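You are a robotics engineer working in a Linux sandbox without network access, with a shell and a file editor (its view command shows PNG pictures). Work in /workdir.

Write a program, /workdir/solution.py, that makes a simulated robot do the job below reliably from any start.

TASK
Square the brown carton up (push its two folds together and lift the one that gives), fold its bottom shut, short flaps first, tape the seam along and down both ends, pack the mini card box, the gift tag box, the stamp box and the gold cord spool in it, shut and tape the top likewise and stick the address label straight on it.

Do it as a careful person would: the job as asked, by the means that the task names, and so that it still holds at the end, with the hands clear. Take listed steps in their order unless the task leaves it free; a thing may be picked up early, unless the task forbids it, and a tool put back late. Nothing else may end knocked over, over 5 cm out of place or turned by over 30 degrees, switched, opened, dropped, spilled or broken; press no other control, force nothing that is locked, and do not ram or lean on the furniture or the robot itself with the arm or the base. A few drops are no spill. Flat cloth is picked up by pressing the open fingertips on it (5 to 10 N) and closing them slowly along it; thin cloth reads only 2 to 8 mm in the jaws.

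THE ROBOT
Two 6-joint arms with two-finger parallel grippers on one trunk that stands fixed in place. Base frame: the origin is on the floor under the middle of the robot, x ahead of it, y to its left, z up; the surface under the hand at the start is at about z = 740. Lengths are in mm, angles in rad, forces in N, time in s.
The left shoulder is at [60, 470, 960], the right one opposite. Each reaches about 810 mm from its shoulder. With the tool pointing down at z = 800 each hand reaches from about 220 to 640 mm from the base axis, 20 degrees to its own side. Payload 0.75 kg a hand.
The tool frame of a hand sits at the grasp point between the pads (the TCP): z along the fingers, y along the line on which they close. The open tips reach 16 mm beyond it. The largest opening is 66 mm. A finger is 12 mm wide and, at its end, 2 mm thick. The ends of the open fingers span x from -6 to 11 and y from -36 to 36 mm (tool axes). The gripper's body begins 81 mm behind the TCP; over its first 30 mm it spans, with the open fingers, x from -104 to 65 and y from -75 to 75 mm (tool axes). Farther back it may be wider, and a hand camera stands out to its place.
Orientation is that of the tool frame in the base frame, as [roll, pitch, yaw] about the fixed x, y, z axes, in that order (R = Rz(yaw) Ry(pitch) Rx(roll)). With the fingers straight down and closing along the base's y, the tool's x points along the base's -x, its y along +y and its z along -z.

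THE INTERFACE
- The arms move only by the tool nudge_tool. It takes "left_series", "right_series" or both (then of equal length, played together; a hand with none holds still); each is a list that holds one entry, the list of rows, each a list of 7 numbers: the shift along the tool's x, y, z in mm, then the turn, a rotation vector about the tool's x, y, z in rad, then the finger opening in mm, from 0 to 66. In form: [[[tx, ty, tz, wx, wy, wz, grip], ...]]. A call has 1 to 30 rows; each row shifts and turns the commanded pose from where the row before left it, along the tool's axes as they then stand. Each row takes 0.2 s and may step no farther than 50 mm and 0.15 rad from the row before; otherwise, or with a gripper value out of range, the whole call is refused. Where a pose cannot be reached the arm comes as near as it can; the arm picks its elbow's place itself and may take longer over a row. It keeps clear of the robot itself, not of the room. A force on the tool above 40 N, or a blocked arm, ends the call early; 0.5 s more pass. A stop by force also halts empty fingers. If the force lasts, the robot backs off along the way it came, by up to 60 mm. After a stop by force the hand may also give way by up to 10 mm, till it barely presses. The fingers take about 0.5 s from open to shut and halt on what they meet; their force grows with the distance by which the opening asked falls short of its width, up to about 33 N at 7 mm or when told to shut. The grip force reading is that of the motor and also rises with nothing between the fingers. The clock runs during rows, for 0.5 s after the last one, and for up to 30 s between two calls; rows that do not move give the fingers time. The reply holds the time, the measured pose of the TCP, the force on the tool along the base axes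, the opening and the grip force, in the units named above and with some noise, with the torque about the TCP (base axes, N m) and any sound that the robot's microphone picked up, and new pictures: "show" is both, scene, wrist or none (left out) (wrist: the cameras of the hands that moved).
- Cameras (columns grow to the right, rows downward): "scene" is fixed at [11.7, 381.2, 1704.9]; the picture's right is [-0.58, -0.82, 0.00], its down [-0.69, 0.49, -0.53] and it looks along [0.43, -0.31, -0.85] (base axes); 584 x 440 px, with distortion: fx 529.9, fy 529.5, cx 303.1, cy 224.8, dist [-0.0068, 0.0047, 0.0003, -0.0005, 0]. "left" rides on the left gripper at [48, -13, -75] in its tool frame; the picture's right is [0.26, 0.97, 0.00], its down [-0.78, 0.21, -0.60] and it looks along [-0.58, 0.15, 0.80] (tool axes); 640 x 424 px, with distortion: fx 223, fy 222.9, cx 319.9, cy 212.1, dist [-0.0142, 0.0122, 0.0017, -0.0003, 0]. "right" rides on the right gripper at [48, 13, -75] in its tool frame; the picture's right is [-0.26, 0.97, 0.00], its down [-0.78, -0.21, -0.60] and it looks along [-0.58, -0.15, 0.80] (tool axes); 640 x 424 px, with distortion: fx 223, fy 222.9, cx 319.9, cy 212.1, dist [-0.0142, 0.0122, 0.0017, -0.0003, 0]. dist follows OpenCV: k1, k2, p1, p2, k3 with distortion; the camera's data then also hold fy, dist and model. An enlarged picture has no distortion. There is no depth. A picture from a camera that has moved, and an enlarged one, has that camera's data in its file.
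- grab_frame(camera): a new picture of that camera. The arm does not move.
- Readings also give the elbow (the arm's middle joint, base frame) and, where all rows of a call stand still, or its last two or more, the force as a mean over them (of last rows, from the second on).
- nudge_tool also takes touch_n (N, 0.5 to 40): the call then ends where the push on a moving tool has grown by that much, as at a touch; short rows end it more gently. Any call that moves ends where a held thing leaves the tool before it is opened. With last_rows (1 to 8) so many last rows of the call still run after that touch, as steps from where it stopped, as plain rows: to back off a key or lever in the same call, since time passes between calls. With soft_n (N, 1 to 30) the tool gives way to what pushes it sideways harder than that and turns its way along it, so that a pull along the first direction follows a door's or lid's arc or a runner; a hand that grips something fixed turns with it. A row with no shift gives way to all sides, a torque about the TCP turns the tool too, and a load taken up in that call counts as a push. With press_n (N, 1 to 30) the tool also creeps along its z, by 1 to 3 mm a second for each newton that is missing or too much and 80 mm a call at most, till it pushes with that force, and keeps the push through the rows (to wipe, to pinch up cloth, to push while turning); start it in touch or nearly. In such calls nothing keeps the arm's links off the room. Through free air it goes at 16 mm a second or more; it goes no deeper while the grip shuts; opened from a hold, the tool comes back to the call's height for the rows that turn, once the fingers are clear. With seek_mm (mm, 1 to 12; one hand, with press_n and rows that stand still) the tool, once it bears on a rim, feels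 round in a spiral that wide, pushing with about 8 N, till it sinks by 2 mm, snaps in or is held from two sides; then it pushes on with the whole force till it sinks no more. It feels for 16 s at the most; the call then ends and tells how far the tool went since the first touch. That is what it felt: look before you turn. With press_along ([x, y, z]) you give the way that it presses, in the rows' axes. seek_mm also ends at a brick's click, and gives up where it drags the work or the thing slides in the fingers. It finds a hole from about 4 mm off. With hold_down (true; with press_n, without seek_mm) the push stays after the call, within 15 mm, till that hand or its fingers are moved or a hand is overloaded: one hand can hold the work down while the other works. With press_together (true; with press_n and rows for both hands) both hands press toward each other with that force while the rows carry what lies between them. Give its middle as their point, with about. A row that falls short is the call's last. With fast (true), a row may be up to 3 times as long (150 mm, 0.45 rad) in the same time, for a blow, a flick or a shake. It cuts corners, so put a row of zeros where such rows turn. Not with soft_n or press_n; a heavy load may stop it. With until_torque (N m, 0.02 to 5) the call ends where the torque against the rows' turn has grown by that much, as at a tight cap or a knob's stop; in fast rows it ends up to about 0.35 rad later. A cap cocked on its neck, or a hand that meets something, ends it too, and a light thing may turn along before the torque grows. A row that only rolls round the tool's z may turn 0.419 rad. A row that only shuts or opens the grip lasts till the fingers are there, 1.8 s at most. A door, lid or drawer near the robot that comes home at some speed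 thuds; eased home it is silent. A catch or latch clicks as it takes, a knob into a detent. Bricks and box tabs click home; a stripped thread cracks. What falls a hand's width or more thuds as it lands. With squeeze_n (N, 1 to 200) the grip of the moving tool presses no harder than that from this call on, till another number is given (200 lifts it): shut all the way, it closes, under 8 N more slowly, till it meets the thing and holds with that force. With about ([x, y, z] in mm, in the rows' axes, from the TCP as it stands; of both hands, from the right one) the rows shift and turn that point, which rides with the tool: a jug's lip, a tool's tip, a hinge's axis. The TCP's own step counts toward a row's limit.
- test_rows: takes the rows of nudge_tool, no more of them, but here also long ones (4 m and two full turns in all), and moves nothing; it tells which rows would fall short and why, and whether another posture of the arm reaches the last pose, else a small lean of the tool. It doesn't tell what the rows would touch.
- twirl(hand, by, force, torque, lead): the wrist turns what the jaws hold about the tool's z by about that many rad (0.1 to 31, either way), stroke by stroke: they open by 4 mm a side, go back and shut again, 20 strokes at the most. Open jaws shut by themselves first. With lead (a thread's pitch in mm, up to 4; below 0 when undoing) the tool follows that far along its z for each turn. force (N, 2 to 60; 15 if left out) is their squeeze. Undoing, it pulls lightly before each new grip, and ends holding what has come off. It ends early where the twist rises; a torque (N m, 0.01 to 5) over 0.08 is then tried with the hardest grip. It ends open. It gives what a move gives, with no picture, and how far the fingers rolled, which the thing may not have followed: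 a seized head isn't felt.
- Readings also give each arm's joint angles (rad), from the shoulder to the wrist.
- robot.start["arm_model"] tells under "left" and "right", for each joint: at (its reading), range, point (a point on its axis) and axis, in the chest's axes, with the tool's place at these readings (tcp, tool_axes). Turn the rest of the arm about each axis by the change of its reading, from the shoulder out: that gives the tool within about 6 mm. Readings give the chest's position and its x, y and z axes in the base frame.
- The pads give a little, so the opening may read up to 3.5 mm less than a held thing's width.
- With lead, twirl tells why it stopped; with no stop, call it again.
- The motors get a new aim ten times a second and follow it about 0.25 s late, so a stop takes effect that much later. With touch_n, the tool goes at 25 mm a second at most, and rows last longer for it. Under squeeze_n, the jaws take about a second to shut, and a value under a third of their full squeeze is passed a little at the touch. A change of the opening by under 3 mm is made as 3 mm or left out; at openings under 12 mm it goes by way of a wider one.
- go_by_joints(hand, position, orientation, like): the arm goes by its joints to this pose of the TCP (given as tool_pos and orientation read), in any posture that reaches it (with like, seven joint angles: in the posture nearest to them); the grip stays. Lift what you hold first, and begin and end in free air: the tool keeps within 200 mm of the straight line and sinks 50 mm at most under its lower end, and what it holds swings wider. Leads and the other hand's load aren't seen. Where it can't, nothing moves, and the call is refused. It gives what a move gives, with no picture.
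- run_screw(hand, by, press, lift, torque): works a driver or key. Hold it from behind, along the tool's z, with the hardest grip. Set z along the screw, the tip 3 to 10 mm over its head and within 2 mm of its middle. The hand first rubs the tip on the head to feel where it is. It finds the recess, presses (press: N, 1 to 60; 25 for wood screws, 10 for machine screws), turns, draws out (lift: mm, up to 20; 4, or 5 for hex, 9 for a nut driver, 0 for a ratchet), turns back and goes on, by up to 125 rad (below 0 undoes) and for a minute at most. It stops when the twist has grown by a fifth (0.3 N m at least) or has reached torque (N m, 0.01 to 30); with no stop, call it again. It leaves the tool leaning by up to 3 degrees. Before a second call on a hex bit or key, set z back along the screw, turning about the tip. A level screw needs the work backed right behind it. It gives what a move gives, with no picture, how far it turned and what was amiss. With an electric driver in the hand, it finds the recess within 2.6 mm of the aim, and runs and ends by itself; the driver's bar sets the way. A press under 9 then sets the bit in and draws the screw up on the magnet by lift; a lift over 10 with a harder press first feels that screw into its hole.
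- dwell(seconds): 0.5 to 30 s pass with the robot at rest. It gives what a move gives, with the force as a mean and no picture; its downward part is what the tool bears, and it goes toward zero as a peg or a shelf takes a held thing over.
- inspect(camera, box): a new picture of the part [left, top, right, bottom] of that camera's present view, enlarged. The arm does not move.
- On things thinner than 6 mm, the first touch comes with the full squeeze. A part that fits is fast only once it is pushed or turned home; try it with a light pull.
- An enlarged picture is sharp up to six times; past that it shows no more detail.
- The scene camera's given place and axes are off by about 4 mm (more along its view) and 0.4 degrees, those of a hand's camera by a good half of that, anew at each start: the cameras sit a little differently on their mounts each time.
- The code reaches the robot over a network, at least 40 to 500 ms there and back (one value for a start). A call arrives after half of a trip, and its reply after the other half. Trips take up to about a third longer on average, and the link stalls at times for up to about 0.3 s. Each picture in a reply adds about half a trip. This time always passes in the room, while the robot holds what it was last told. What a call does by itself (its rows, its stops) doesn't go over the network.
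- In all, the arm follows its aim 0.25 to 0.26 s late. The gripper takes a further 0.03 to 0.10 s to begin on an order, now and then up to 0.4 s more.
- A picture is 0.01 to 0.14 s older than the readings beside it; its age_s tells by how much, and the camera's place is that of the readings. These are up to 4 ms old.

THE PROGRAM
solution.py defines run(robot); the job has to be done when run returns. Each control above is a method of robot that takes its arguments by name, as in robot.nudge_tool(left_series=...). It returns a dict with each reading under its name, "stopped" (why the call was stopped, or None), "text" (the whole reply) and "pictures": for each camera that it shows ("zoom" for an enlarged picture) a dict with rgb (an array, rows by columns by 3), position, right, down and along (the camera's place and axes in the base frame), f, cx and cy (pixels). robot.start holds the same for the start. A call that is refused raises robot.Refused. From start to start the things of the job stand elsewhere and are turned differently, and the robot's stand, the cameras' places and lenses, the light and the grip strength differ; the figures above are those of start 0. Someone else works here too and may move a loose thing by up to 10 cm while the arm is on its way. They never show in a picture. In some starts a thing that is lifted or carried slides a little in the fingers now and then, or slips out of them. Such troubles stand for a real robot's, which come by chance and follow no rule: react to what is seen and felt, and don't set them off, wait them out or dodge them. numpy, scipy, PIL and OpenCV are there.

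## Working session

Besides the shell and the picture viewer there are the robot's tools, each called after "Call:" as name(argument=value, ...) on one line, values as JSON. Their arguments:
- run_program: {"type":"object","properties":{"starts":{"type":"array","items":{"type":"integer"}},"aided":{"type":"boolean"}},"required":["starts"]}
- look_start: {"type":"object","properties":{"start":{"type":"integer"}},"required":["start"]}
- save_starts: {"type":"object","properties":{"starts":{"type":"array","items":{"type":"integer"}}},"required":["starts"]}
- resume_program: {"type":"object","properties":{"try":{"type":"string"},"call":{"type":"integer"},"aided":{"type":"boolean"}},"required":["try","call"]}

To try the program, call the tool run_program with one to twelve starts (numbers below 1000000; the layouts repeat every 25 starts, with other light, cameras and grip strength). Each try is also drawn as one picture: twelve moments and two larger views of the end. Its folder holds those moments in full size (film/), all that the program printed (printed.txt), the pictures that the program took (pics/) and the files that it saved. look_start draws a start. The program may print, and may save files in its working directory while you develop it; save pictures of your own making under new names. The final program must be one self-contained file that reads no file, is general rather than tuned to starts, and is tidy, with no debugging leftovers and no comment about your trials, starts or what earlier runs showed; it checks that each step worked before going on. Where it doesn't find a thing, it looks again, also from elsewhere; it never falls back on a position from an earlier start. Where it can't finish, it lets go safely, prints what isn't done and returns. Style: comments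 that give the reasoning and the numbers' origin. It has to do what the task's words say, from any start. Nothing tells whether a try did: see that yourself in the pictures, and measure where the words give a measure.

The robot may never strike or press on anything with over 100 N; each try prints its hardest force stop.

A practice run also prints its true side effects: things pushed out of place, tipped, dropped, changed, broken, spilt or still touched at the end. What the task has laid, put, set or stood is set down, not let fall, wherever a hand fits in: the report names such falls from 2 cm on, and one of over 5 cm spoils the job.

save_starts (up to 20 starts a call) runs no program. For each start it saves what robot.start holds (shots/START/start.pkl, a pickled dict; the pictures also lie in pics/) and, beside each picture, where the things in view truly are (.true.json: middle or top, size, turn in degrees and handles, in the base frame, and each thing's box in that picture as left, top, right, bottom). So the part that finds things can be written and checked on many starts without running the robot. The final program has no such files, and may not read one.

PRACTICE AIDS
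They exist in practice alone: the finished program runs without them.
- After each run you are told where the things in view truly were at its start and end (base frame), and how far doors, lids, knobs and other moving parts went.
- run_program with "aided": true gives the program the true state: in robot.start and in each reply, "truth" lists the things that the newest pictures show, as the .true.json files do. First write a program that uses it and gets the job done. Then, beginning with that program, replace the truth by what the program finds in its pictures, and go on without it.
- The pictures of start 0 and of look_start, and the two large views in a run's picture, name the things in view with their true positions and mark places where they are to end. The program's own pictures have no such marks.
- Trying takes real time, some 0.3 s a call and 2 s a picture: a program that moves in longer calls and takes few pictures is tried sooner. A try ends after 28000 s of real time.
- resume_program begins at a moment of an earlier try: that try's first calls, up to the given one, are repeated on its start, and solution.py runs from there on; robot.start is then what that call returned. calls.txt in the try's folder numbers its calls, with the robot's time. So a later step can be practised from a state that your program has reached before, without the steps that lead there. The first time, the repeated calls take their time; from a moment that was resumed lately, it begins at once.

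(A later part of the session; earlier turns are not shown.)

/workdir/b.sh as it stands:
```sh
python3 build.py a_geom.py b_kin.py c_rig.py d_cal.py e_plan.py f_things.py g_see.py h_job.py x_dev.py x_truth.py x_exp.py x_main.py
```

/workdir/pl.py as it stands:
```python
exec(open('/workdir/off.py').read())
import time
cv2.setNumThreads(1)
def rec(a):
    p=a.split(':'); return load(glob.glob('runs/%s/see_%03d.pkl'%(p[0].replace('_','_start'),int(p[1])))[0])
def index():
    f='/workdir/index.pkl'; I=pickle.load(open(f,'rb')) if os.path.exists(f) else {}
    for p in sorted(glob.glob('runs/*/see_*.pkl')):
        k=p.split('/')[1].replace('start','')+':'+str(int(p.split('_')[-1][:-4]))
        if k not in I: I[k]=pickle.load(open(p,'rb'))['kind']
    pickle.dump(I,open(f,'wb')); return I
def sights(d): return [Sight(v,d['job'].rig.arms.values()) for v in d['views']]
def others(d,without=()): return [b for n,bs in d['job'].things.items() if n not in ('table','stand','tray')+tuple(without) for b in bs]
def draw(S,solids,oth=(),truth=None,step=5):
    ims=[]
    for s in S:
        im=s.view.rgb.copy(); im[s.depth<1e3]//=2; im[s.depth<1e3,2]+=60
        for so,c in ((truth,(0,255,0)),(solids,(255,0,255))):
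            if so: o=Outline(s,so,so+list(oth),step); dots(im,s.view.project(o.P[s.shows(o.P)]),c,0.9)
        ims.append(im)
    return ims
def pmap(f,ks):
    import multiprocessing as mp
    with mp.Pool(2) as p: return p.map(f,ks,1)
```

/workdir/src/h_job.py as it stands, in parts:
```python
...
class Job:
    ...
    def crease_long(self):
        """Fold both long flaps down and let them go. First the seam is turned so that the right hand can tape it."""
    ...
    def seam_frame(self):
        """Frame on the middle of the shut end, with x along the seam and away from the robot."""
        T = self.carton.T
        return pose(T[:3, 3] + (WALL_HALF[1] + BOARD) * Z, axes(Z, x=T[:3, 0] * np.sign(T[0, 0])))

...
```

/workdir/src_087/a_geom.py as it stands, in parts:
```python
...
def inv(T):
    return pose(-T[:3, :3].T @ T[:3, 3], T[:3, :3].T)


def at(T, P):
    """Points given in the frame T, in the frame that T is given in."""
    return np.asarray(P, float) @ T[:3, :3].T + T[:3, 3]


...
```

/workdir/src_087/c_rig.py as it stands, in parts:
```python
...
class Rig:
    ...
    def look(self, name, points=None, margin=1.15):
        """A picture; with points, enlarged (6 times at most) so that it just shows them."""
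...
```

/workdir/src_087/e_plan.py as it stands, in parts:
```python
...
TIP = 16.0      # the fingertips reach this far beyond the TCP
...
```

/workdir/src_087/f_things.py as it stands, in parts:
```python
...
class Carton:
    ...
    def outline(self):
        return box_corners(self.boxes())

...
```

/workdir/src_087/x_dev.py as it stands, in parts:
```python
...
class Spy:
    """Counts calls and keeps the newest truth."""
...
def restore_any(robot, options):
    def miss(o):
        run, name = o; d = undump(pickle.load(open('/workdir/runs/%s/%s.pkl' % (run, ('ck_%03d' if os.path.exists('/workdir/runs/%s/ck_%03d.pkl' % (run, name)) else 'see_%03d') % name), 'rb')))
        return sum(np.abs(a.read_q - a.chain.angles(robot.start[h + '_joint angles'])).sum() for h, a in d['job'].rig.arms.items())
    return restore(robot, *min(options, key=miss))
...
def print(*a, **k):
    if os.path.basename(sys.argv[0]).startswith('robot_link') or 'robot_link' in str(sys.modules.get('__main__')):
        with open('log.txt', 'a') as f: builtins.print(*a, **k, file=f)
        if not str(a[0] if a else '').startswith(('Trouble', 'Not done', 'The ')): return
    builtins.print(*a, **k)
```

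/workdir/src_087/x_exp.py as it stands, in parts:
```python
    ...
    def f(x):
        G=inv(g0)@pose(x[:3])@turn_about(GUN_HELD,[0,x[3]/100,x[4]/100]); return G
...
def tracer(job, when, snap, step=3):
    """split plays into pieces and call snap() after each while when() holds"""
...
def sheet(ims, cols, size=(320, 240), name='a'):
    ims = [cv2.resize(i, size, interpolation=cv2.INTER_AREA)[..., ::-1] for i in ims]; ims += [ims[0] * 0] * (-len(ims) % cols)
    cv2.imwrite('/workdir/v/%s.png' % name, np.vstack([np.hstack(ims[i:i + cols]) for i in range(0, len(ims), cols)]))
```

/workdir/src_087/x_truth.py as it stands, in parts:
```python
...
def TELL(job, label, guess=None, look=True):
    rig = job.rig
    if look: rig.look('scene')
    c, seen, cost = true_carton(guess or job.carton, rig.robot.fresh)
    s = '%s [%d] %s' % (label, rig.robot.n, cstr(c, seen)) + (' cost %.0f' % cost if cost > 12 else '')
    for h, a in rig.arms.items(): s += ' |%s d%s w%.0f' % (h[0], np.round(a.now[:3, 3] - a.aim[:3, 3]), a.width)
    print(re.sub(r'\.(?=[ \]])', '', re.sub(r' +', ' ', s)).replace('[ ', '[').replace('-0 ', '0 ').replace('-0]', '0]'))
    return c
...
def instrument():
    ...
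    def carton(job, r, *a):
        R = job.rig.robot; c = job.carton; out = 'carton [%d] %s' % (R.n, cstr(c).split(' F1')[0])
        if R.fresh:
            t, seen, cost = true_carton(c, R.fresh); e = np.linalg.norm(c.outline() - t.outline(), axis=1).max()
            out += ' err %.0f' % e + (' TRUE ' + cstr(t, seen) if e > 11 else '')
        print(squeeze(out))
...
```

View /workdir/v/a.png

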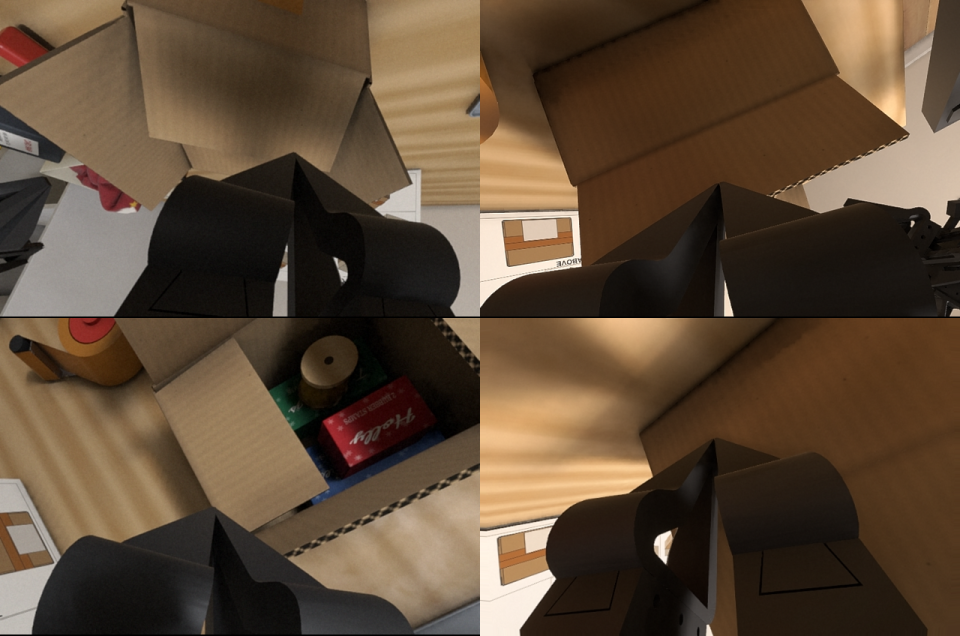

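```bash
cd /workdir && for s in 101 108; do awk '/^== 183/{p=1} p' runs/089_start$s/log.txt | head -32 | grep -v 'pick look\|^   fit\|plan \[[13]\] ' | cut -c1-230; echo; done; grep -h -B1 'crease_long' runs/08[3-9]*/log.txt | grep carton | cut -c1-120 | head -40
cat > src/x_main.py <<'E'
RESUME = [('089_start101', 541), ('089_start108', 183)]
STOP = None
def run(robot):
    instrument()
    job = restore_any(robot, RESUME) if RESUME else Job(Spy(robot))
    ims = []
    def when():
        names = []; f = sys._getframe()
        while f: names.append(f.f_code.co_name); f = f.f_back
        return 'bend' in names and 'approach' not in names and len(ims) < 12
    def snap():
        v = job.rig.look('scene', job.carton.outline(), 1.5); ims.append(v.rgb); TELL(job, 't', look=False); sheet(ims, 4, name='t%d' % job.carton.taped[1])
        S = job.seam_frame(); print('     ', *[(np.round(at(inv(S) @ a.now, TIP * Z)), np.round(a.force @ S[:3, :3])) for a in job.rig.arms.values()])
    tracer(job, when, snap, 2)
    try: job.crease_long()
    except Trouble as t: print('Trouble', t)
E
sh b.sh
```

```text
== 183 crease_long 
   swing [420  10]
   unmoved carton 0.83 [0. 1. 1.] 0.07
carton [197] K[422 4 870] hd -35 up[0 0 57] skew 88 F0[92,-19,90,-24] err 3
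   plan [np.int64(1), np.int64(3)] 0.74 (right,(z[ 0.32  0.55 -0.77] y[-0.94  0.31 -0.17],0,0)) (left,(0,-20,1))
   unmoved carton 0.83 [ 0. -0.  0.] 0.06
   [call 204] stopped in row 23 (right hand): the force on the tool passed its limit at 40 N (the readings are from after the stop); the commanded pose is now the measured one
stopped: stopped in row 23 (right hand): the force on the tool passed its limit at 40 N (the readings are from after the stop); the commanded pose is now the measured one
Trouble: an arm met something that it should not have.
   seek 0.78
carton [212] K[478 55 871] hd -33 up[-1 0 57] skew 88 F0[93,-3,89,-19] err 4
carton [217] K[478 55 870] hd -33 up[0 0 57] skew 88 F0[93,-3,90,-19] err 2
== 217 crease_long 
   swing [420   0]
   unmoved carton 0.78 [1. 1. 0.] 0.10

== 183 crease_long 
   swing [420 -10]
   unmoved carton 0.81 [0. 0. 0.] 0.22
carton [197] K[426 -16 873] hd -35 up[0 0 57] skew 88 F0[91,-22,90,-25] err 7
   plan [np.int64(1), np.int64(3)] 0.75 (right,(z[ 0.33  0.55 -0.77] y[-0.93  0.31 -0.18],0,0)) (left,(0,-20,1))
   unmoved carton 0.81 [ 2. -0. -1.] 0.08
   plan [np.int64(1)] 0.66 (left,(z[-0.26 -0.81 -0.53] y[-0.16  0.57 -0.8 ],20,0))
   unmoved carton 0.52 [30. 40. -1.] 2.43
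Trouble: the carton has moved.
   seek 0.74
carton [216] K[457 24 872] hd -33 up[0 0 57] skew 88 F0[93,0,89,-19] err 7
carton [221] K[457 24 873] hd -32 up[0 0 57] skew 88 F0[92,-2,90,-19] err 6
== 221 crease_long 
   swing [420 -10]
   unmoved carton 0.74 [1. 1. 0.] 0.24

carton [168] K[407 12 869] hd -88 up[0 1 57] skew 90 F0[92,-22,90,-25] err 5
carton [603] K[402 51 791] hd -93 up[0 0 57] skew 92 F0[93,-20,53,-24] err 4
carton [180] K[400 8 872] hd -90 up[0 0 57] skew 91 F0[92,-22,90,-25] err 4
carton [511] K[397 42 793] hd -93 up[0 0 57] skew 92 F0[93,-22,53,-25] err 4
carton [544] K[409 49 793] hd -14 up[0 0 57] skew 92 F0[95,-21,64,3] err 5
carton [590] K[401 47 793] hd -13 up[0 0 57] skew 92 F0[94,-21,86,90] err 110 TRUE K[403 49 792] hd -13 up[0 0 57] skew 
carton [613] K[423 -7 793] hd -36 up[0 0 57] skew 92 F0[94,-20,59,91] err 111 TRUE K[425 -4 792] hd -36 up[0 0 57] skew 
carton [622] K[423 -7 793] hd -36 up[0 0 57] skew 92 F0[93,-20,59,92] err 111 TRUE K[425 -4 792] hd -36 up[0 0 57] skew 
carton [631] K[423 -7 792] hd -36 up[0 0 57] skew 92 F0[93,-20,59,91] err 111 TRUE K[425 -4 792] hd -36 up[0 0 57] skew 
carton [640] K[423 -7 793] hd -36 up[0 0 57] skew 92 F0[94,-20,59,91] err 110 TRUE K[425 -4 792] hd -36 up[0 0 57] skew 
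carton [170] K[407 -1 872] hd -92 up[0 0 57] skew 91 F0[92,-20,90,-24] err 11
carton [496] K[401 48 793] hd -93 up[0 0 57] skew 92 F0[93,-20,53,-24] err 11
carton [183] K[403 4 870] hd -90 up[0 0 57] skew 91 F0[92,-20,89,-24] err 3
carton [217] K[478 55 870] hd -33 up[0 0 57] skew 88 F0[93,-3,90,-19] err 2
carton [541] K[399 47 791] hd -94 up[0 0 57] skew 92 F0[90,-22,53,-24] err 3
carton [576] K[379 80 792] hd -12 up[0 0 57] skew 93 F0[91,-21,56,3] err 2
carton [612] K[415 76 792] hd -13 up[0 0 57] skew 93 F0[91,-20,66,3] err 2
carton [648] K[419 74 792] hd -13 up[0 0 57] skew 93 F0[91,-19,66,3] err 3
carton [684] K[403 79 791] hd -13 up[0 0 57] skew 92 F0[91,-18,66,3] err 3
carton [720] K[412 76 792] hd -14 up[0 0 57] skew 92 F0[91,-17,66,2] err 3
carton [184] K[407 35 873] hd -91 up[0 0 57] skew 92 F0[93,-24,90,-25] err 6
carton [520] K[402 47 794] hd -93 up[0 0 57] skew 92 F0[94,-22,55,-25] err 6
carton [555] K[395 115 795] hd -14 up[0 0 57] skew 93 F0[95,-22,66,3] err 6
carton [591] K[432 106 794] hd -7 up[0 0 57] skew 93 F0[95,-22,66,3] err 5
carton [627] K[406 117 794] hd -13 up[0 0 57] skew 93 F0[95,-21,66,3] err 5
carton [663] K[405 116 795] hd -15 up[0 0 57] skew 93 F0[95,-20,66,3] err 5
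carton [699] K[433 110 794] hd -6 up[0 0 57] skew 93 F0[95,-20,66,3] err 5
carton [183] K[403 9 872] hd -90 up[0 0 57] skew 91 F0[92,-24,90,-25] err 5
carton [221] K[457 24 873] hd -32 up[0 0 57] skew 88 F0[92,-2,90,-19] err 6
carton [559] K[407 50 794] hd -89 up[0 0 57] skew 92 F0[93,-19,54,-22] err 5
carton [594] K[383 62 794] hd -15 up[0 0 57] skew 92 F0[94,-18,56,3] err 5
```

Call:
resume_program(try="089_start101", call=541, aided=true)

```text
start 101: the program ran to its end; ended at 1189 s after 78 calls; force stops 1, the hardest at 40 N; side effects: swap back top is still touched; picture: runs/090_start101/film.png
truly, at the start (base frame, mm): brown carton middle [378.0, 127.0, 742.0], turned -97.0 degrees; mini card box middle [526.0, 371.0, 761.0], turned -96.0 degrees; brown carton inside top [334.0, 132.0, 823.0], turned -97.0 degrees; gift tag box middle [436.0, 378.0, 758.0], turned -101.0 degrees; stamp box middle [355.0, 438.0, 759.0], turned -94.0 degrees; gold cord spool middle [342.0, 344.0, 761.0], turned 82.0 degrees; address label middle [331.0, -429.0, 815.0], turned -70.0 degrees; brown carton back bottom flap middle [267.0, -20.0, 751.0], turned to 0.0 degrees (shut 90.0, open 0.0); brown carton back wall middle [358.0, -32.0, 751.0], turned to 178.0 degrees (shut 90.0, open 0.0); brown carton front bottom flap middle [287.0, 138.0, 742.0], turned to 0.0 degrees (shut 90.0, open 0.0); brown carton left bottom flap middle [295.0, 168.0, 748.0], turned to 0.0 degrees (shut 90.0, open 0.0); brown carton back top flap middle [448.0, -44.0, 751.0], turned to 0.0 degrees (shut 90.0, open 0.0); brown carton left wall middle [382.0, 157.0, 748.0], turned to 2.0 degrees (shut 90.0, open 0.0); goods tray middle [437.0, 383.0, 745.0],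 turned -98.0 degrees; brown carton front top flap middle [469.0, 115.0, 742.0], turned to 0.0 degrees (shut 90.0, open 0.0); brown carton left top flap middle [469.0, 145.0, 748.0], turned to 0.0 degrees (shut 90.0, open 0.0)
truly, at the end (base frame, mm): brown carton middle [457.0, 98.0, 792.0], turned -28.0 degrees; mini card box middle [412.0, 77.0, 764.0], turned -30.0 degrees; brown carton inside top [418.0, 25.0, 748.0], turned -28.0 degrees; gift tag box middle [371.0, 7.0, 761.0], turned -29.0 degrees; stamp box middle [404.0, 72.0, 796.0], turned -28.0 degrees; gold cord spool middle [374.0, 8.0, 792.0], turned 121.0 degrees; address label middle [331.0, -429.0, 815.0], turned -70.0 degrees; brown carton back top flap middle [405.0, -14.0, 843.0], turned to 90.3 degrees (shut 90.0, open 0.0); brown carton back wall middle [386.0, -50.0, 792.0], turned to 92.4 degrees (shut 90.0, open 0.0); brown carton front top flap middle [464.0, 111.0, 881.0], turned to -21.4 degrees (shut 90.0, open 0.0); brown carton left top flap middle [359.0, 59.0, 839.0], turned to 90.0 degrees (shut 90.0, open 0.0); brown carton right wall middle [520.0, -29.0, 792.0], turned to 87.6 degrees (shut 90.0, open 0.0); brown carton left wall middle [322.0, 76.0, 792.0], turned to 87.6 degrees (shut 90.0, open 0.0); brown carton left bottom flap middle [359.0, 59.0, 745.0], turned to 89.7 degrees (shut 90.0, open 0.0); brown carton front bottom flap middle [438.0, 62.0, 742.0], turned to 90.0 degrees (shut 90.0, open 0.0); red tape gun middle [428.0, -222.0, 769.0], turned -3.0 degrees
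truly, parts that move: brown carton back bottom flap turns from 90 (shut) to 0 (open) degrees: 0 at the start, -38.6 to 90.3 on the way, 90 at the end; brown carton back wall turns from 90 (shut) to 0 (open) degrees: 178 at the start, 45 to 178 on the way, 92.4 at the end; brown carton front bottom flap turns from 90 (shut) to 0 (open) degrees: 0 at the start, -47.3 to 90.3 on the way, 90 at the end; brown carton left bottom flap turns from 90 (shut) to 0 (open) degrees: 0 at the start, 0 to 151.3 on the way, 89.7 at the end; brown carton back top flap turns from 90 (shut) to 0 (open) degrees: 0 at the start, -47 to 90.3 on the way, 90.3 at the end; brown carton left wall turns from 90 (shut) to 0 (open) degrees: 2 at the start, 2 to 135 on the way, 87.6 at the end; brown carton front top flap turns from 90 (shut) to 0 (open) degrees: 0 at the start, -41.5 to 3.5 on the way, -21.4 at the end; brown carton left top flap turns from 90 (shut) to 0 (open) degrees: 0 at the start, -0.7 to 109.8 on the way, 90 at the end
Trouble the carton has moved
```

Call:
resume_program(try="089_start108", call=183, aided=true)

```text
start 108: the program ran to its end; ended at 479 s after 51 calls; force stops 1, the hardest at 40 N; side effects: swap is still touched; swap back bottom is still touched; picture: runs/091_start108/film.png
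truly, at the start (base frame, mm): brown carton middle [434.0, 131.0, 742.0], turned -108.0 degrees; mini card box middle [516.0, 368.0, 761.0], turned -96.0 degrees; brown carton inside top [392.0, 145.0, 823.0], turned -108.0 degrees; gift tag box middle [426.0, 376.0, 758.0], turned -101.0 degrees; stamp box middle [346.0, 437.0, 759.0], turned -94.0 degrees; gold cord spool middle [333.0, 343.0, 761.0], turned 82.0 degrees; address label middle [335.0, -395.0, 815.0], turned -92.0 degrees; brown carton back wall middle [385.0, -21.0, 751.0], turned to 178.0 degrees (shut 90.0, open 0.0); brown carton back bottom flap middle [299.0, 7.0, 751.0], turned to 0.0 degrees (shut 90.0, open 0.0); brown carton back top flap middle [472.0, -49.0, 751.0], turned to 0.0 degrees (shut 90.0, open 0.0); brown carton front bottom flap middle [347.0, 159.0, 742.0], turned to 0.0 degrees (shut 90.0, open 0.0); red tape gun middle [424.0, -230.0, 769.0], turned -8.0 degrees; goods tray middle [427.0, 381.0, 745.0], turned -98.0 degrees; brown carton left wall middle [443.0, 160.0, 748.0], turned to 2.0 degrees (shut 90.0, open 0.0); brown carton left bottom flap middle [360.0, 186.0, 748.0], turned to 0.0 degrees (shut 90.0, open 0.0); brown carton front top flap middle [521.0, 103.0, 742.0], turned to 0.0 degrees (shut 90.0, open 0.0)
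truly, at the end (base frame, mm): brown carton middle [410.0, -44.0, 903.0], turned -32.0 degrees; mini card box middle [516.0, 368.0, 761.0], turned -96.0 degrees; brown carton inside top [458.0, 32.0, 927.0], turned -32.0 degrees; gift tag box middle [426.0, 376.0, 758.0], turned -101.0 degrees; stamp box middle [346.0, 437.0, 759.0], turned -94.0 degrees; gold cord spool middle [333.0, 343.0, 761.0], turned 82.0 degrees; address label middle [335.0, -395.0, 815.0], turned -92.0 degrees; brown carton back bottom flap middle [513.0, 108.0, 952.0], turned to -4.2 degrees (shut 90.0, open 0.0); brown carton front bottom flap middle [415.0, -37.0, 992.0], turned to -18.7 degrees (shut 90.0, open 0.0); brown carton left bottom flap middle [400.0, 67.0, 929.0], turned to 90.3 degrees (shut 90.0, open 0.0); brown carton back wall middle [500.0, 87.0, 864.0], turned to 92.4 degrees (shut 90.0, open 0.0); brown carton right bottom flap middle [522.0, -5.0, 927.0], turned to 91.9 degrees (shut 90.0, open 0.0); brown carton front top flap middle [399.0, -63.0, 814.0], turned to 0.2 degrees (shut 90.0, open 0.0); brown carton left wall middle [360.0, 81.0, 883.0], turned to 87.6 degrees (shut 90.0, open 0.0); brown carton right wall middle [550.0, -37.0, 883.0], turned to 87.6 degrees (shut 90.0, open 0.0); brown carton left top flap middle [348.0, 63.0, 798.0], turned to -1.4 degrees (shut 90.0, open 0.0)
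truly, parts that move: brown carton back wall turns from 90 (shut) to 0 (open) degrees: 178 at the start, 45 to 178 on the way, 92.4 at the end; brown carton back bottom flap turns from 90 (shut) to 0 (open) degrees: 0 at the start, -43.5 to 8.9 on the way, -4.2 at the end; brown carton back top flap turns from 90 (shut) to 0 (open) degrees: 0 at the start, -0.6 to 1.2 on the way, 0.6 at the end; brown carton front bottom flap turns from 90 (shut) to 0 (open) degrees: 0 at the start, -47.3 to 0 on the way, -18.7 at the end; brown carton left wall turns from 90 (shut) to 0 (open) degrees: 2 at the start, 2 to 135 on the way, 87.6 at the end; brown carton left bottom flap turns from 90 (shut) to 0 (open) degrees: 0 at the start, 0 to 151.4 on the way, 90.3 at the end; brown carton front top flap turns from 90 (shut) to 0 (open) degrees: 0 at the start, 0 to 1.8 on the way, 0.2 at the end; brown carton left top flap turns from 90 (shut) to 0 (open) degrees: 0 at the start, -1.4 to 0 on the way, -1.4 at the end
Trouble an arm met something that it should not have
```

```bash
cd /workdir && for d in 090_start101 091_start108; do grep -v 'pick look\|^   fit\|plan \[[13]\] ' runs/$d/log.txt | sed 's/F1\[[^]]*\]//; s/array//g; s/  */ /g; s/\.,/,/g' | cut -c1-170; done; python3 -c "
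import cv2,numpy as np
a=cv2.imread('v/t1.png');b=cv2.imread('v/t0.png');cv2.imwrite('v/a.png',np.vstack([a,b]))"
```

```text
 swing [420 10]
 unmoved carton 0.79 [0. 1. 0.] 0.12
carton [555] K[418 6 791] hd -36 up[0 0 57] skew 92 F0[91,-21,54,-24] err 3
 plan [2, np.int64(3)] 1.15 (left,(z[ 0.55 -0.29 -0.79] y[-0.52 -0.86 -0.05],-30.00)) (right,(z[ 0.22 0.74 -0.63] y[-0.87 0.45 0.22],0,0))
 unmoved carton 0.86 [0. 0. 1.] 0.13
t [561] K[419 6 792] hd -36 up[0 0 57] skew 92 F0[90,-21,53,-24] |l d[-1 -1 2] w0 |r d[-1 0 0] w0
 (([-80, 30, 20.]), ([-7, 3, 3.])) (([ 4, -125, 42.]), ([-2, -7, 2.]))
t [563] K[419 6 792] hd -36 up[0 0 57] skew 92 F0[90,-21,74,-24] |l d[-2 -2 4] w0 |r d[-1 0 0] w0
 (([-71, 31, 6.]), ([-9, 3, 4.])) (([ 4, -125, 42.]), ([-2, -6, 2.]))
t [565] K[419 6 792] hd -36 up[0 0 57] skew 92 F0[90,-21,89,-24] |l d[1 -6 9] w0 |r d[-1 0 0] w0
 (([-71, 31, -3.]), ([ 4, -1, 6.])) (([ 4, -125, 42.]), ([-2, -7, 2.]))
t [567] K[418 6 792] hd -36 up[0 0 57] skew 92 F0[90,-21,109,-24] |l d[2 -5 11] w0 |r d[-1 0 0] w0
 (([-74, 34, -17.]), ([ 2, -0, 8.])) (([ 4, -125, 42.]), ([-2, -7, 3.]))
t [569] K[418 6 792] hd -36 up[0 0 57] skew 92 F0[90,-21,110,-24] |l d[9 -8 24] w0 |r d[-1 0 0] w0
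 (([-71, 37, -19.]), ([ 2, 0, 16.])) (([ 4, -125, 42.]), ([-2, -6, 2.]))
t [571] K[418 6 792] hd -36 up[0 0 57] skew 92 F0[90,-21,110,-24] |l d[13 -11 31] w0 |r d[1 0 0] w0
 (([-69, 38, -20.]), ([-1, 3, 21.])) (([ 5, -117, 47.]), ([-1, -8, 0.]))
t [573] K[419 6 792] hd -36 up[0 0 57] skew 92 F0[90,-21,110,-18] |l d[13 -11 31] w0 |r d[0 -1 -2] w0
 (([-69, 38, -20.]), ([ 1, 3, 21.])) (([ 5, -103, 54.]), ([-1, -9, 0.]))
t [575] K[418 6 792] hd -36 up[0 0 57] skew 92 F0[90,-21,110,-6] |l d[13 -11 31] w0 |r d[0 -3 -2] w0
 (([-69, 38, -20.]), ([-0, 3, 21.])) (([ 5, -91, 58.]), ([ -1, -10, 0.]))
t [577] K[419 7 792] hd -36 up[0 0 57] skew 92 F0[90,-21,110,6] |l d[13 -11 31] w0 |r d[0 -2 -1] w0
 (([-69, 38, -20.]), ([ 0, 3, 21.])) (([ 6, -76, 60.]), ([ -1, -12, 1.]))
t [579] K[419 7 792] hd -36 up[0 0 57] skew 92 F0[90,-21,110,18] |l d[13 -11 31] w0 |r d[0 -1 0] w0
 (([-69, 38, -20.]), ([ 0, 3, 21.])) (([ 5, -64, 56.]), ([ -1, -11, 2.]))
t [581] K[421 24 792] hd -28 up[0 0 57] skew 92 F0[90,-21,110,15] |l d[12 -10 27] w0 |r d[0 -1 2] w0
 (([-70, 38, -23.]), ([ 1, 3, 18.])) (([ 5, -53, 49.]), ([-0, -9, 2.]))
t [583] K[422 24 792] hd -28 up[0 0 57] skew 92 F0[90,-21,110,28] |l d[12 -10 27] w0 |r d[2 -3 3] w0
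 (([-70, 38, -23.]), ([ 1, 1, 18.])) (([ 7, -43, 38.]), ([ -1, -14, 4.]))
t [585] K[421 24 792] hd -28 up[0 0 57] skew 92 F0[90,-21,110,46] |l d[12 -10 27] w0 |r d[4 1 12] w0
 (([-70, 38, -23.]), ([ 1, 2, 18.])) (([ 6, -31, 31.]), ([ -1, -11, 10.]))
t [587] K[422 24 792] hd -28 up[0 0 57] skew 92 F0[90,-21,110,65] |l d[12 -10 27] w0 |r d[5 4 16] w0
 (([-70, 38, -23.]), ([ 1, 1, 18.])) (([ 5, -24, 21.]), ([-0, -9, 9.]))
t [589] K[422 24 792] hd -28 up[0 0 57] skew 92 F0[90,-22,110,84] |l d[12 -10 27] w0 |r d[5 6 18] w0
 (([-70, 38, -23.]), ([ 1, 1, 18.])) (([ 4, -20, 10.]), ([-0, -5, 9.]))
t [591] K[422 24 792] hd -28 up[0 0 57] skew 92 F0[90,-22,110,90] |l d[12 -10 27] w0 |r d[8 8 27] w0
 (([-70, 38, -23.]), ([ 2, 2, 18.])) (([ 5, -21, 5.]), ([ 1, 4, 16.]))
t [593] K[421 24 792] hd -28 up[0 0 57] skew 92 F0[90,-22,110,90] |l d[12 -10 27] w0 |r d[11 12 42] w0
 (([-70, 38, -23.]), ([ 1, 1, 19.])) (([ 5, -20, 5.]), ([-1, -3, 23.]))
t [595] K[421 24 792] hd -28 up[0 0 57] skew 92 F0[90,-22,110,90] |l d[12 -10 26] w0 |r d[13 15 50] w0
 (([-70, 39, -24.]), ([ 2, 1, 16.])) (([ 4, -18, 6.]), ([-1, -7, 29.]))
t [597] K[421 24 792] hd -28 up[0 0 57] skew 92 F0[90,-22,110,90] |l d[12 -10 26] w0 |r d[13 15 50] w0
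 (([-70, 39, -24.]), ([ 2, 2, 18.])) (([ 4, -18, 6.]), ([ 0, -6, 28.]))
t [599] K[421 24 792] hd -28 up[0 0 57] skew 92 F0[90,-22,110,90] |l d[12 -10 26] w0 |r d[13 15 50] w0
 (([-70, 39, -24.]), ([ 2, 1, 18.])) (([ 4, -18, 6.]), ([ 1, -6, 28.]))
t [601] K[421 24 792] hd -28 up[0 0 57] skew 92 F0[90,-22,110,90] |l d[12 -10 26] w0 |r d[13 15 50] w0
 (([-70, 39, -24.]), ([ 1, 1, 18.])) (([ 4, -18, 6.]), ([ 0, -6, 28.]))
t [603] K[421 24 792] hd -28 up[0 0 57] skew 92 F0[90,-22,110,90] |l d[12 -10 26] w0 |r d[13 15 50] w0
 (([-70, 39, -24.]), ([ 1, 1, 18.])) (([ 4, -18, 6.]), ([-0, -7, 28.]))
t [605] K[421 24 792] hd -28 up[0 0 57] skew 92 F0[90,-22,110,90] |l d[12 -10 26] w0 |r d[13 15 50] w0
 (([-70, 39, -24.]), ([ 1, 1, 18.])) (([ 4, -18, 6.]), ([-1, -6, 28.]))
t [607] K[421 24 792] hd -28 up[0 0 57] skew 92 F0[90,-22,110,90] |l d[12 -10 26] w0 |r d[13 15 50] w0
 (([-70, 39, -24.]), ([ 1, 1, 18.])) (([ 4, -18, 6.]), ([-0, -6, 29.]))
t [609] K[421 24 792] hd -28 up[0 0 57] skew 92 F0[90,-22,110,90] |l d[12 -10 26] w0 |r d[13 15 50] w0
 (([-70, 39, -24.]), ([ 1, 1, 19.])) (([ 4, -18, 6.]), ([ 0, -6, 27.]))
t [611] K[421 24 792] hd -28 up[0 0 57] skew 92 F0[90,-22,110,90] |l d[12 -10 26] w0 |r d[13 15 50] w0
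 (([-70, 39, -24.]), ([ 2, 1, 18.])) (([ 4, -18, 6.]), ([ 0, -6, 27.]))
t [613] K[421 24 792] hd -28 up[0 0 57] skew 92 F0[90,-22,110,90] |l d[12 -10 26] w0 |r d[13 15 50] w0
 (([-70, 39, -24.]), ([ 1, 2, 18.])) (([ 4, -18, 6.]), ([ 0, -6, 28.]))
t [615] K[421 24 792] hd -28 up[0 0 57] skew 92 F0[90,-22,110,90] |l d[12 -10 26] w0 |r d[13 15 50] w0
 (([-70, 39, -24.]), ([ 1, 2, 18.])) (([ 4, -18, 6.]), ([-1, -5, 28.]))
 plan [np.int64(1)] 0.51 (left,(z[-0.24 -0.64 -0.73] y[ 0.91 -0.41 0.06],0,0))
 unmoved carton 0.78 [ 4. 16. 0.] 7.86
Trouble the carton has moved
 swing [420 -10]
 unmoved carton 0.82 [0. 0. 0.] 0.21
carton [197] K[419 -15 873] hd -34 up[0 0 57] skew 88 F0[92,-22,90,-25] err 6
 plan [np.int64(1), np.int64(3)] 0.75 (left,(0,-20,1)) (right,(z[ 0.32 0.56 -0.77] y[-0.94 0.3 -0.17],0,0))
 unmoved carton 0.83 [-1. 0. -1.] 0.17
t [203] K[422 -13 871] hd -34 up[0 0 57] skew 88 F0[92,-22,90,-25] |l d[1 -1 1] w36 |r d[1 -1 0] w0
 (([ 9, 103, 48.]), ([-13, 1, -4.])) (([ -3, -126, 42.]), ([-1, -7, -1.]))
t [205] K[422 -13 871] hd -34 up[0 0 57] skew 88 F0[92,-22,90,-25] |l d[1 -1 1] w36 |r d[1 -1 0] w0
 (([ 10, 103, 49.]), ([-11, 1, -2.])) (([ -3, -126, 42.]), ([-1, -7, -1.]))
t [207] K[422 -13 871] hd -34 up[0 0 57] skew 88 F0[92,-22,90,-25] |l d[2 0 1] w3 |r d[1 -1 0] w0
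 (([ 10, 104, 49.]), ([-14, 1, -1.])) (([ -3, -126, 42.]), ([-0, -6, -0.]))
t [209] K[422 -13 871] hd -34 up[0 0 57] skew 88 F0[92,-22,90,-25] |l d[2 0 1] w3 |r d[1 -1 0] w0
 (([ 10, 104, 49.]), ([-14, 1, 0.])) (([ -3, -126, 42.]), ([-1, -7, -1.]))
t [211] K[422 -13 871] hd -34 up[0 0 57] skew 88 F0[92,-22,90,-25] |l d[2 0 1] w3 |r d[1 -1 0] w0
 (([ 10, 104, 49.]), ([-14, 1, -1.])) (([ -3, -126, 42.]), ([-1, -6, 0.]))
t [213] K[419 -16 872] hd -34 up[0 0 57] skew 88 F0[92,-22,90,-18] |l d[5 2 2] w3 |r d[0 0 -1] w0
 (([10, 99, 49.]), ([-10, 1, 0.])) (([ -4, -110, 50.]), ([ 1, -9, -2.]))
t [215] K[412 -24 885] hd -34 up[0 -9 57] skew 88 F0[92,-13,90,-15] |l d[7 5 0] w3 |r d[0 -1 -1] w0
 (([ 9, 95, 48.]), ([-7, 3, -0.])) (([ -4, -96, 59.]), ([ -0, -11, -2.]))
t [217] K[412 -25 896] hd -34 up[0 -16 55] skew 88 F0[92,-4,90,-14] |l d[13 11 -1] w3 |r d[0 -4 -3] w0
 (([ 9, 96, 47.]), ([-1, 5, -0.])) (([ -2, -84, 57.]), ([ 0, -13, -2.]))
t [219] K[414 -23 905] hd -34 up[0 -23 52] skew 88 F0[92,5,90,-18] |l d[18 17 -2] w3 |r d[1 -4 -1] w0
 (([ 9, 100, 46.]), ([-4, 7, 0.])) (([ -1, -71, 57.]), ([ 0, -16, -1.]))
t [221] K[423 -15 902] hd -32 up[-1 -22 53] skew 88 F0[92,9,90,-18] |l d[24 23 -2] w4 |r d[2 -5 1] w0
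 (([ 10, 107, 46.]), ([-7, 9, -2.])) (([ 0, -60, 52.]), ([ 1, -18, -1.]))
t [223] K[433 -3 893] hd -32 up[-1 -19 54] skew 88 F0[92,7,90,-18] |l d[31 31 -6] w4 |r d[4 -7 0] w0
 (([ 11, 119, 42.]), ([-8, 9, 0.])) (([ 2, -50, 40.]), ([ -0, -19, 3.]))
t [225] K[441 8 885] hd -33 up[0 -16 55] skew 88 F0[92,7,90,-18] |l d[34 35 -6] w5 |r d[3 -6 3] w0
 (([ 12, 128, 41.]), ([-3, 11, -1.])) (([ 1, -41, 28.]), ([ -1, -21, 6.]))
t [227] K[448 16 883] hd -33 up[0 -14 55] skew 88 F0[92,7,90,-18] |l d[36 37 -6] w6 |r d[6 -5 14] w0
 (([ 14, 137, 42.]), ([-3, 12, -0.])) (([ 3, -31, 23.]), ([ -1, -23, 12.]))
t [229] K[450 18 883] hd -32 up[0 -15 55] skew 88 F0[92,8,90,-18] |l d[33 35 -6] w6 |r d[8 -4 28] w0
 (([ 14, 139, 41.]), ([-2, 10, -0.])) (([ 4, -27, 25.]), ([ 1, -27, 20.]))
t [231] K[453 20 883] hd -32 up[0 -15 55] skew 88 F0[92,8,90,-18] |l d[31 33 -6] w6 |r d[11 -2 41] w0
 (([ 14, 142, 41.]), ([ 1, 10, -0.])) (([ 5, -24, 24.]), ([ 1, -26, 28.]))
 [call 232] stopped in row 2 (right hand): the force on the tool passed its limit at 40 N (the readings are from after the stop); the commanded pose is now the measured o
stopped: stopped in row 2 (right hand): the force on the tool passed its limit at 40 N (the readings are from after the stop); the commanded pose is now the measured one
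Trouble an arm met something that it should not have
```

View /workdir/v/a.png

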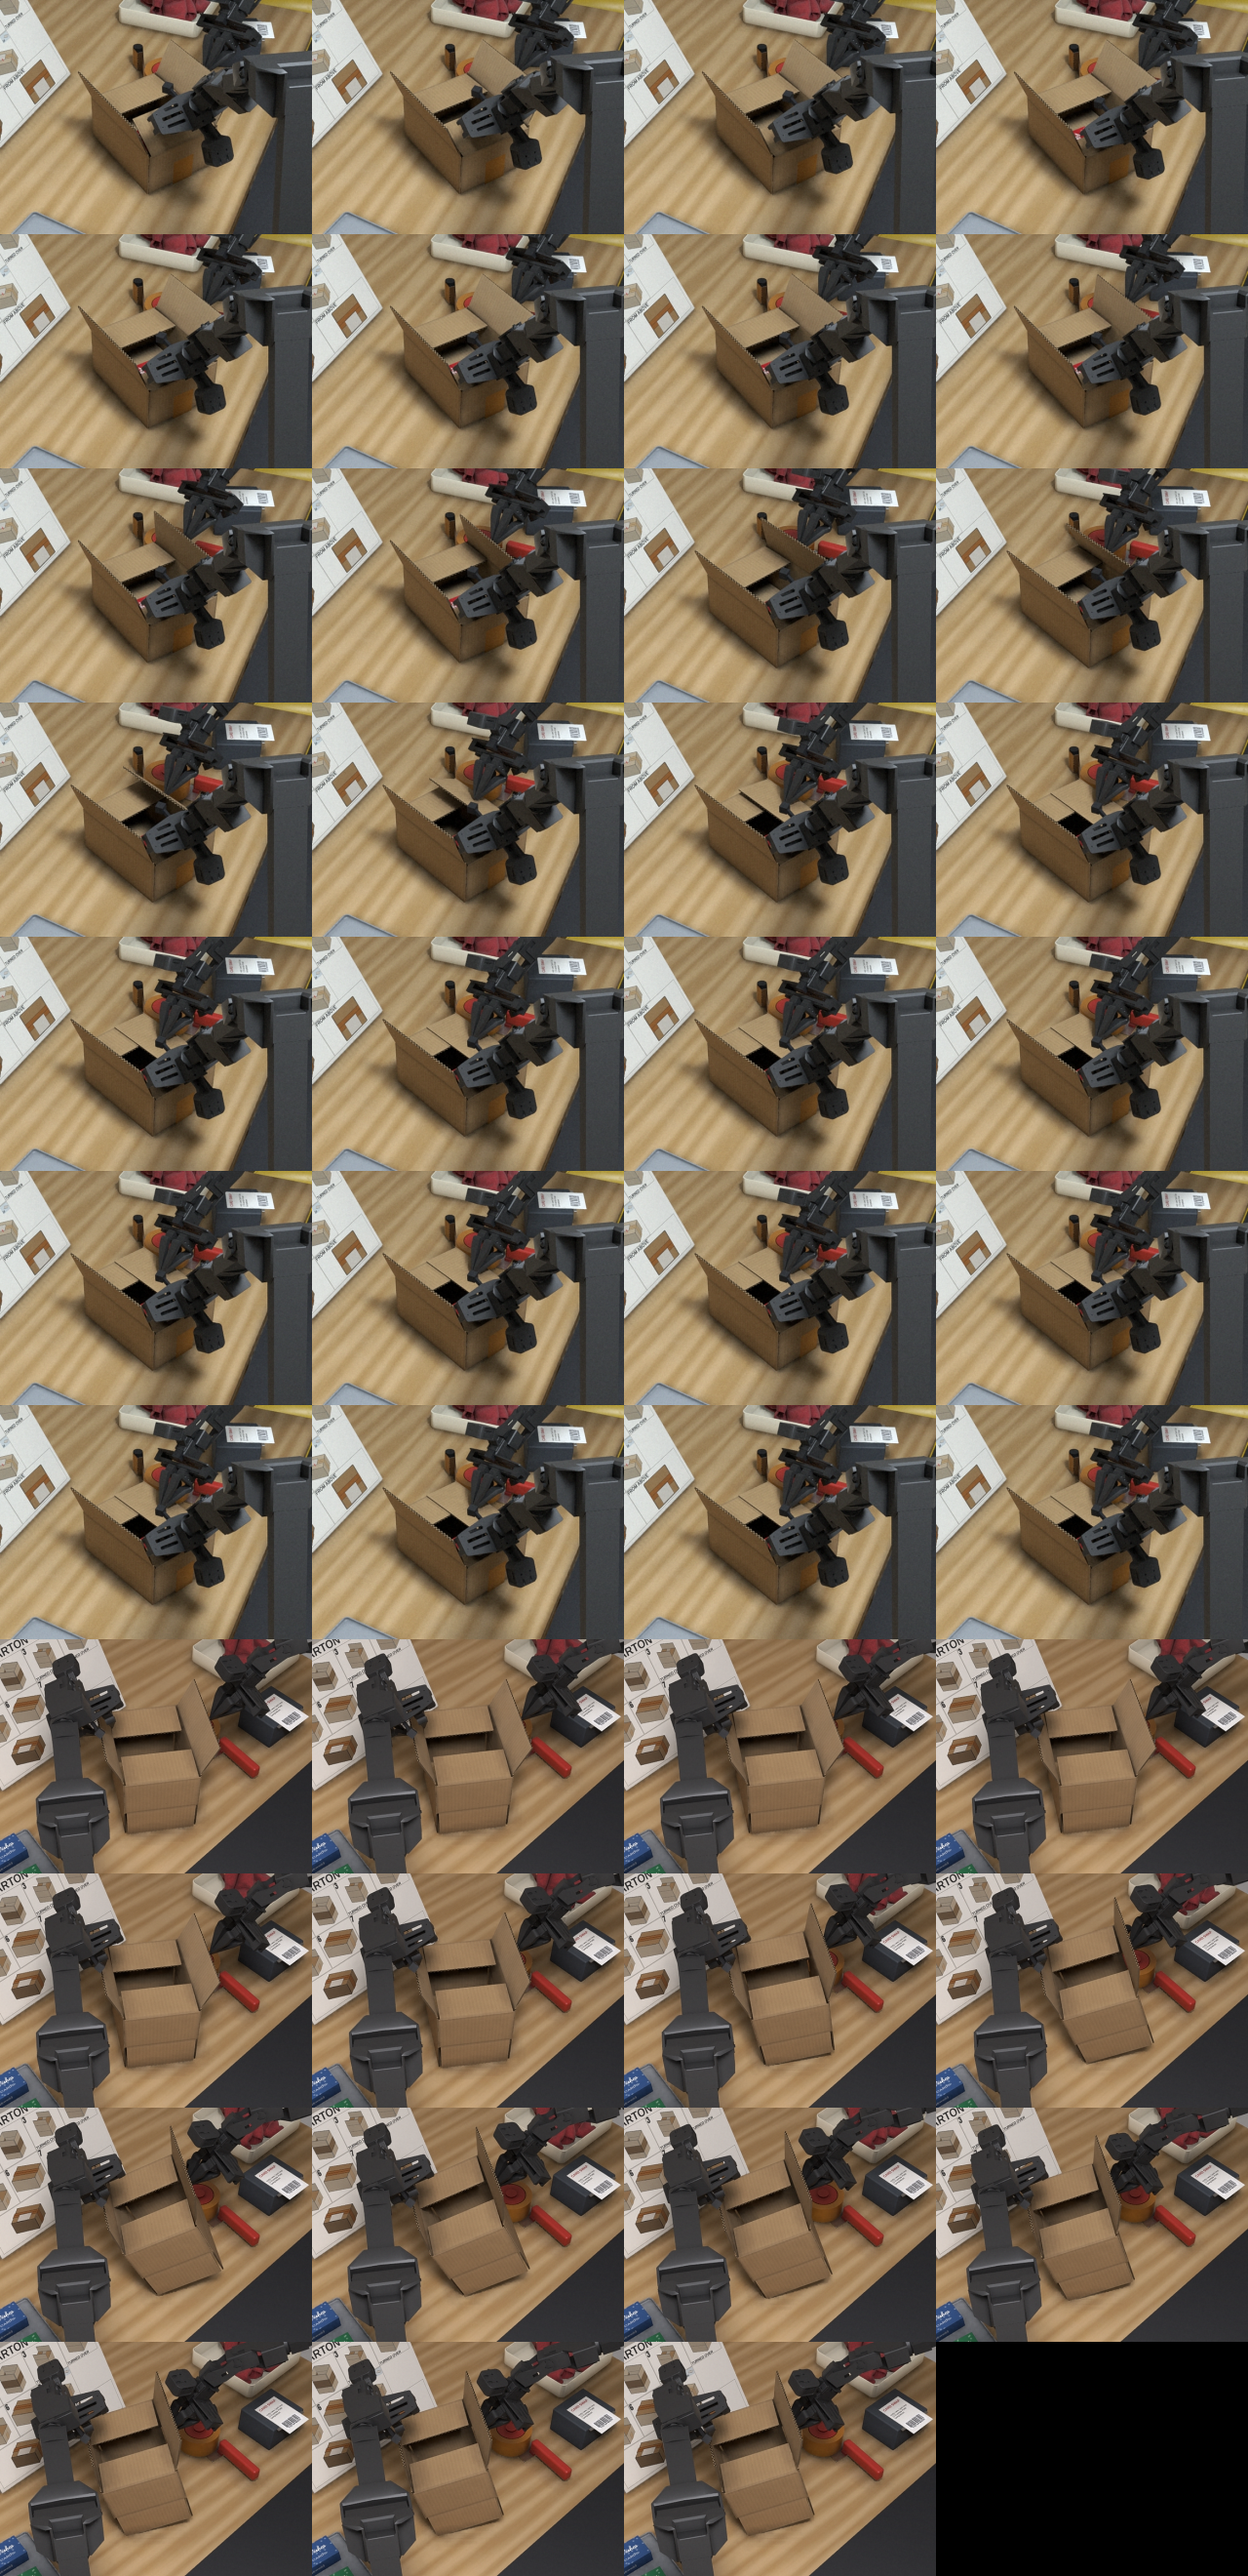

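```bash
cd /workdir
cat off.py | head -40; cat fake.py | head -60; cat q7.py | head -30; cat ed.py
```

```text
# offline access to the library
import os
for _p in sorted(os.listdir('/workdir/src')):
    if _p.endswith('.py') and (_p[0]<'x' or _p in('x_dev.py','x_truth.py','x_exp.py')): exec(compile(open('/workdir/src/'+_p).read(),'/workdir/src/'+_p,'exec'))
def load(p): return undump(pickle.load(open(p,'rb')))
def save(name,ims,cols=3,scale=1):
    H=max(i.shape[0] for i in ims); W=max(i.shape[1] for i in ims)
    ims=[cv2.copyMakeBorder(i,0,H-i.shape[0],0,W-i.shape[1],0) for i in ims]
    while len(ims)%cols: ims.append(np.zeros((H,W,3),np.uint8))
    m=np.vstack([np.hstack(ims[i:i+cols]) for i in range(0,len(ims),cols)])
    if scale!=1: m=cv2.resize(m,None,fx=scale,fy=scale,interpolation=cv2.INTER_AREA if scale<1 else cv2.INTER_CUBIC)
    cv2.imwrite('/workdir/v/'+name+'.png',m[:,:,::-1])
def dots(im,uv,c=(0,255,255),r=1):
    for u in np.reshape(uv,(-1,2)):
        if abs(u).max()<3e3: cv2.circle(im,(int(u[0]*16),int(u[1]*16)),int(r*16),c,-1,cv2.LINE_AA,4)
import glob
if 'Job' not in globals():
    class Job: pass
def pic(path,rig,name):
    from dv import loadpic
    p=loadpic(path)
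    if name=='scene': return View(p,rig.scene_pose,name)
    a=rig.arms[name]; q=a.chain.inverse(camera_pose(p)@inv(a.camera),flip=False)
    return View(p,a.chain.forward(q+a.offset)@a.camera@a.mount,name)
def rect(v,T,xr,yr,st=0.5,grid=20):
    """view drawn on the x-y plane of T, with a grid"""
    u,w=np.meshgrid(np.arange(xr[0],xr[1],st),np.arange(yr[1],yr[0],-st)); im=sample(v.rgb,v.project(at(T,np.stack([u,w,0*u],-1)))).copy()
    ov=im.copy()
    for x in range(int(np.ceil(xr[0]/grid))*grid,xr[1],grid):
        c=int((x-xr[0])/st); ov[:,c]=(0,255,255); cv2.putText(im,str(x),(c+1,10),0,0.33,(255,255,255),1)
    for y in range(int(np.ceil((yr[0]+1)/grid))*grid,yr[1]+1,grid):
        c=int((yr[1]-y)/st); ov[c]=(0,255,255); cv2.putText(im,str(y),(1,c-1),0,0.33,(255,255,255),1)
    return cv2.addWeighted(im,0.75,ov,0.25,0)
# a stand-in robot without physics: arms go exactly where told. For checking plans offline.
exec(open('/workdir/off.py').read())
class FakeRig(Rig):
    def call(self, control, **kw): return {'stopped': None, 'text': ''}
    def jump(self, h, q): a = self.arms[h]; a.aim_q = q; a.read_q = q - a.offset; return True
    def look(self, *a, **k): self.pics = getattr(self, 'pics', 0) + 1
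    def play(self, joints, **o):
        n = len(next(iter(joints.values()))); self.rows = getattr(self, 'rows', 0) + n + 4 * int(np.ceil(n / 30))
        for h, qs in joints.items():
            a = self.arms[h]
            for q in qs:
                if a.chain.room(q) < 0.02: print('  !! limit', h, np.round(q / DEG)); break
            for p, q in zip([a.aim_q] + list(qs), qs):
                if np.abs(p - q).max() > 0.3: print('  !! jump', h, np.round(p / DEG), np.round(q / DEG)); break
            a.aim_q = qs[-1]; a.read_q = qs[-1] - a.offset
        return True
def fakejob(n):
    start = pickle.load(open('/workdir/shots/%d/start.pkl' % n, 'rb'))
    class R: pass
    r = R(); r.start = start; job = Job(r); job.rig.__class__ = FakeRig
    T = {}
    for f in glob.glob('/workdir/shots/%d/pics/000_*.true.json' % n):
        for t in json.load(open(f))['things']: T[t['name']] = t
    if 'brown carton' not in T or 'goods tray' not in T: return None
    c = T['brown carton']
    T.setdefault('red tape gun', dict(centre=[c['centre'][0] + 15, c['centre'][1] - 365, 0], yaw=0))
    T.setdefault('address label', dict(centre=[400, c['centre'][1] - 560, 815], yaw=-90))
    if 'address label' in T: l = T['address label']; T.setdefault('label feeder', dict(centre=[l['centre'][0] + 25, l['centre'][1] - 5, 0], yaw=l['yaw'], size=[120, 118, 75]))
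    true_things(job, T); job.truth = T
    job.things['leaflet'] = [box(pose([max(770, c['centre'][0] + 340), 0, 873], axes([-0.9, 0, 0.42], y=Z)), [-300, -150, -5], [300, 150, 5])]
    return job
def TELL(job, label, guess=None, look=True): return guess or job.carton
def SEE_CARTON(job, kind, views, guess): return guess
def _no(*a, **k): pass
GOOD = LAB = SEE_ALL = SEE_GUN = SEE_GOODS = SEE_LABEL = SEE_PACKED = SEE_HELD = checkpoint = _no
exec(open('/workdir/pl.py').read())
ims=[]
for a in ('088_108:56','088_108:60','088_108:64','088_110:56'):
    try: d=rec(a)
    except IndexError: continue
    j=d['job']; S=sights(d); n='gold cord spool'; th=THINGS[n]; G=true_frame(n,d['truth'])
    F,sh,co=match(S,th,G,[],10); print(a,np.round(F[:3,3]-G[:3,3]),sh,co)
    for s in S:
        t=s.tones(at(F,th.patches['brown'])); print('  ',s.view.name,np.round(np.median(t[:,0]-t[:,1]),2),np.round(np.median(t[:,2]-t[:,1]),2),np.exp(np.median(t,0)))
    if len(ims)<4: ims+=draw(S,placed(F,th.solids))
save('a',ims,2,0.8)
# tiny editing helper: exec(open('ed.py').read()); op('src/x.py'); rep(a,b); swap(a,b,new); wr()
def op(p):
    global s,_p
    _p=p; s=open('/workdir/'+p).read()
def wr(): open('/workdir/'+_p,'w').write(s)
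def rep(a,b,n=1):
    global s
    assert s.count(a)>=1,a
    s=s.replace(a,b) if n==0 else s.replace(a,b,n)
def swap(a,b,new):
    global s
    i=s.index(a); j=s.index(b,i) if b else len(s); s=s[:i]+new+s[j:]
```

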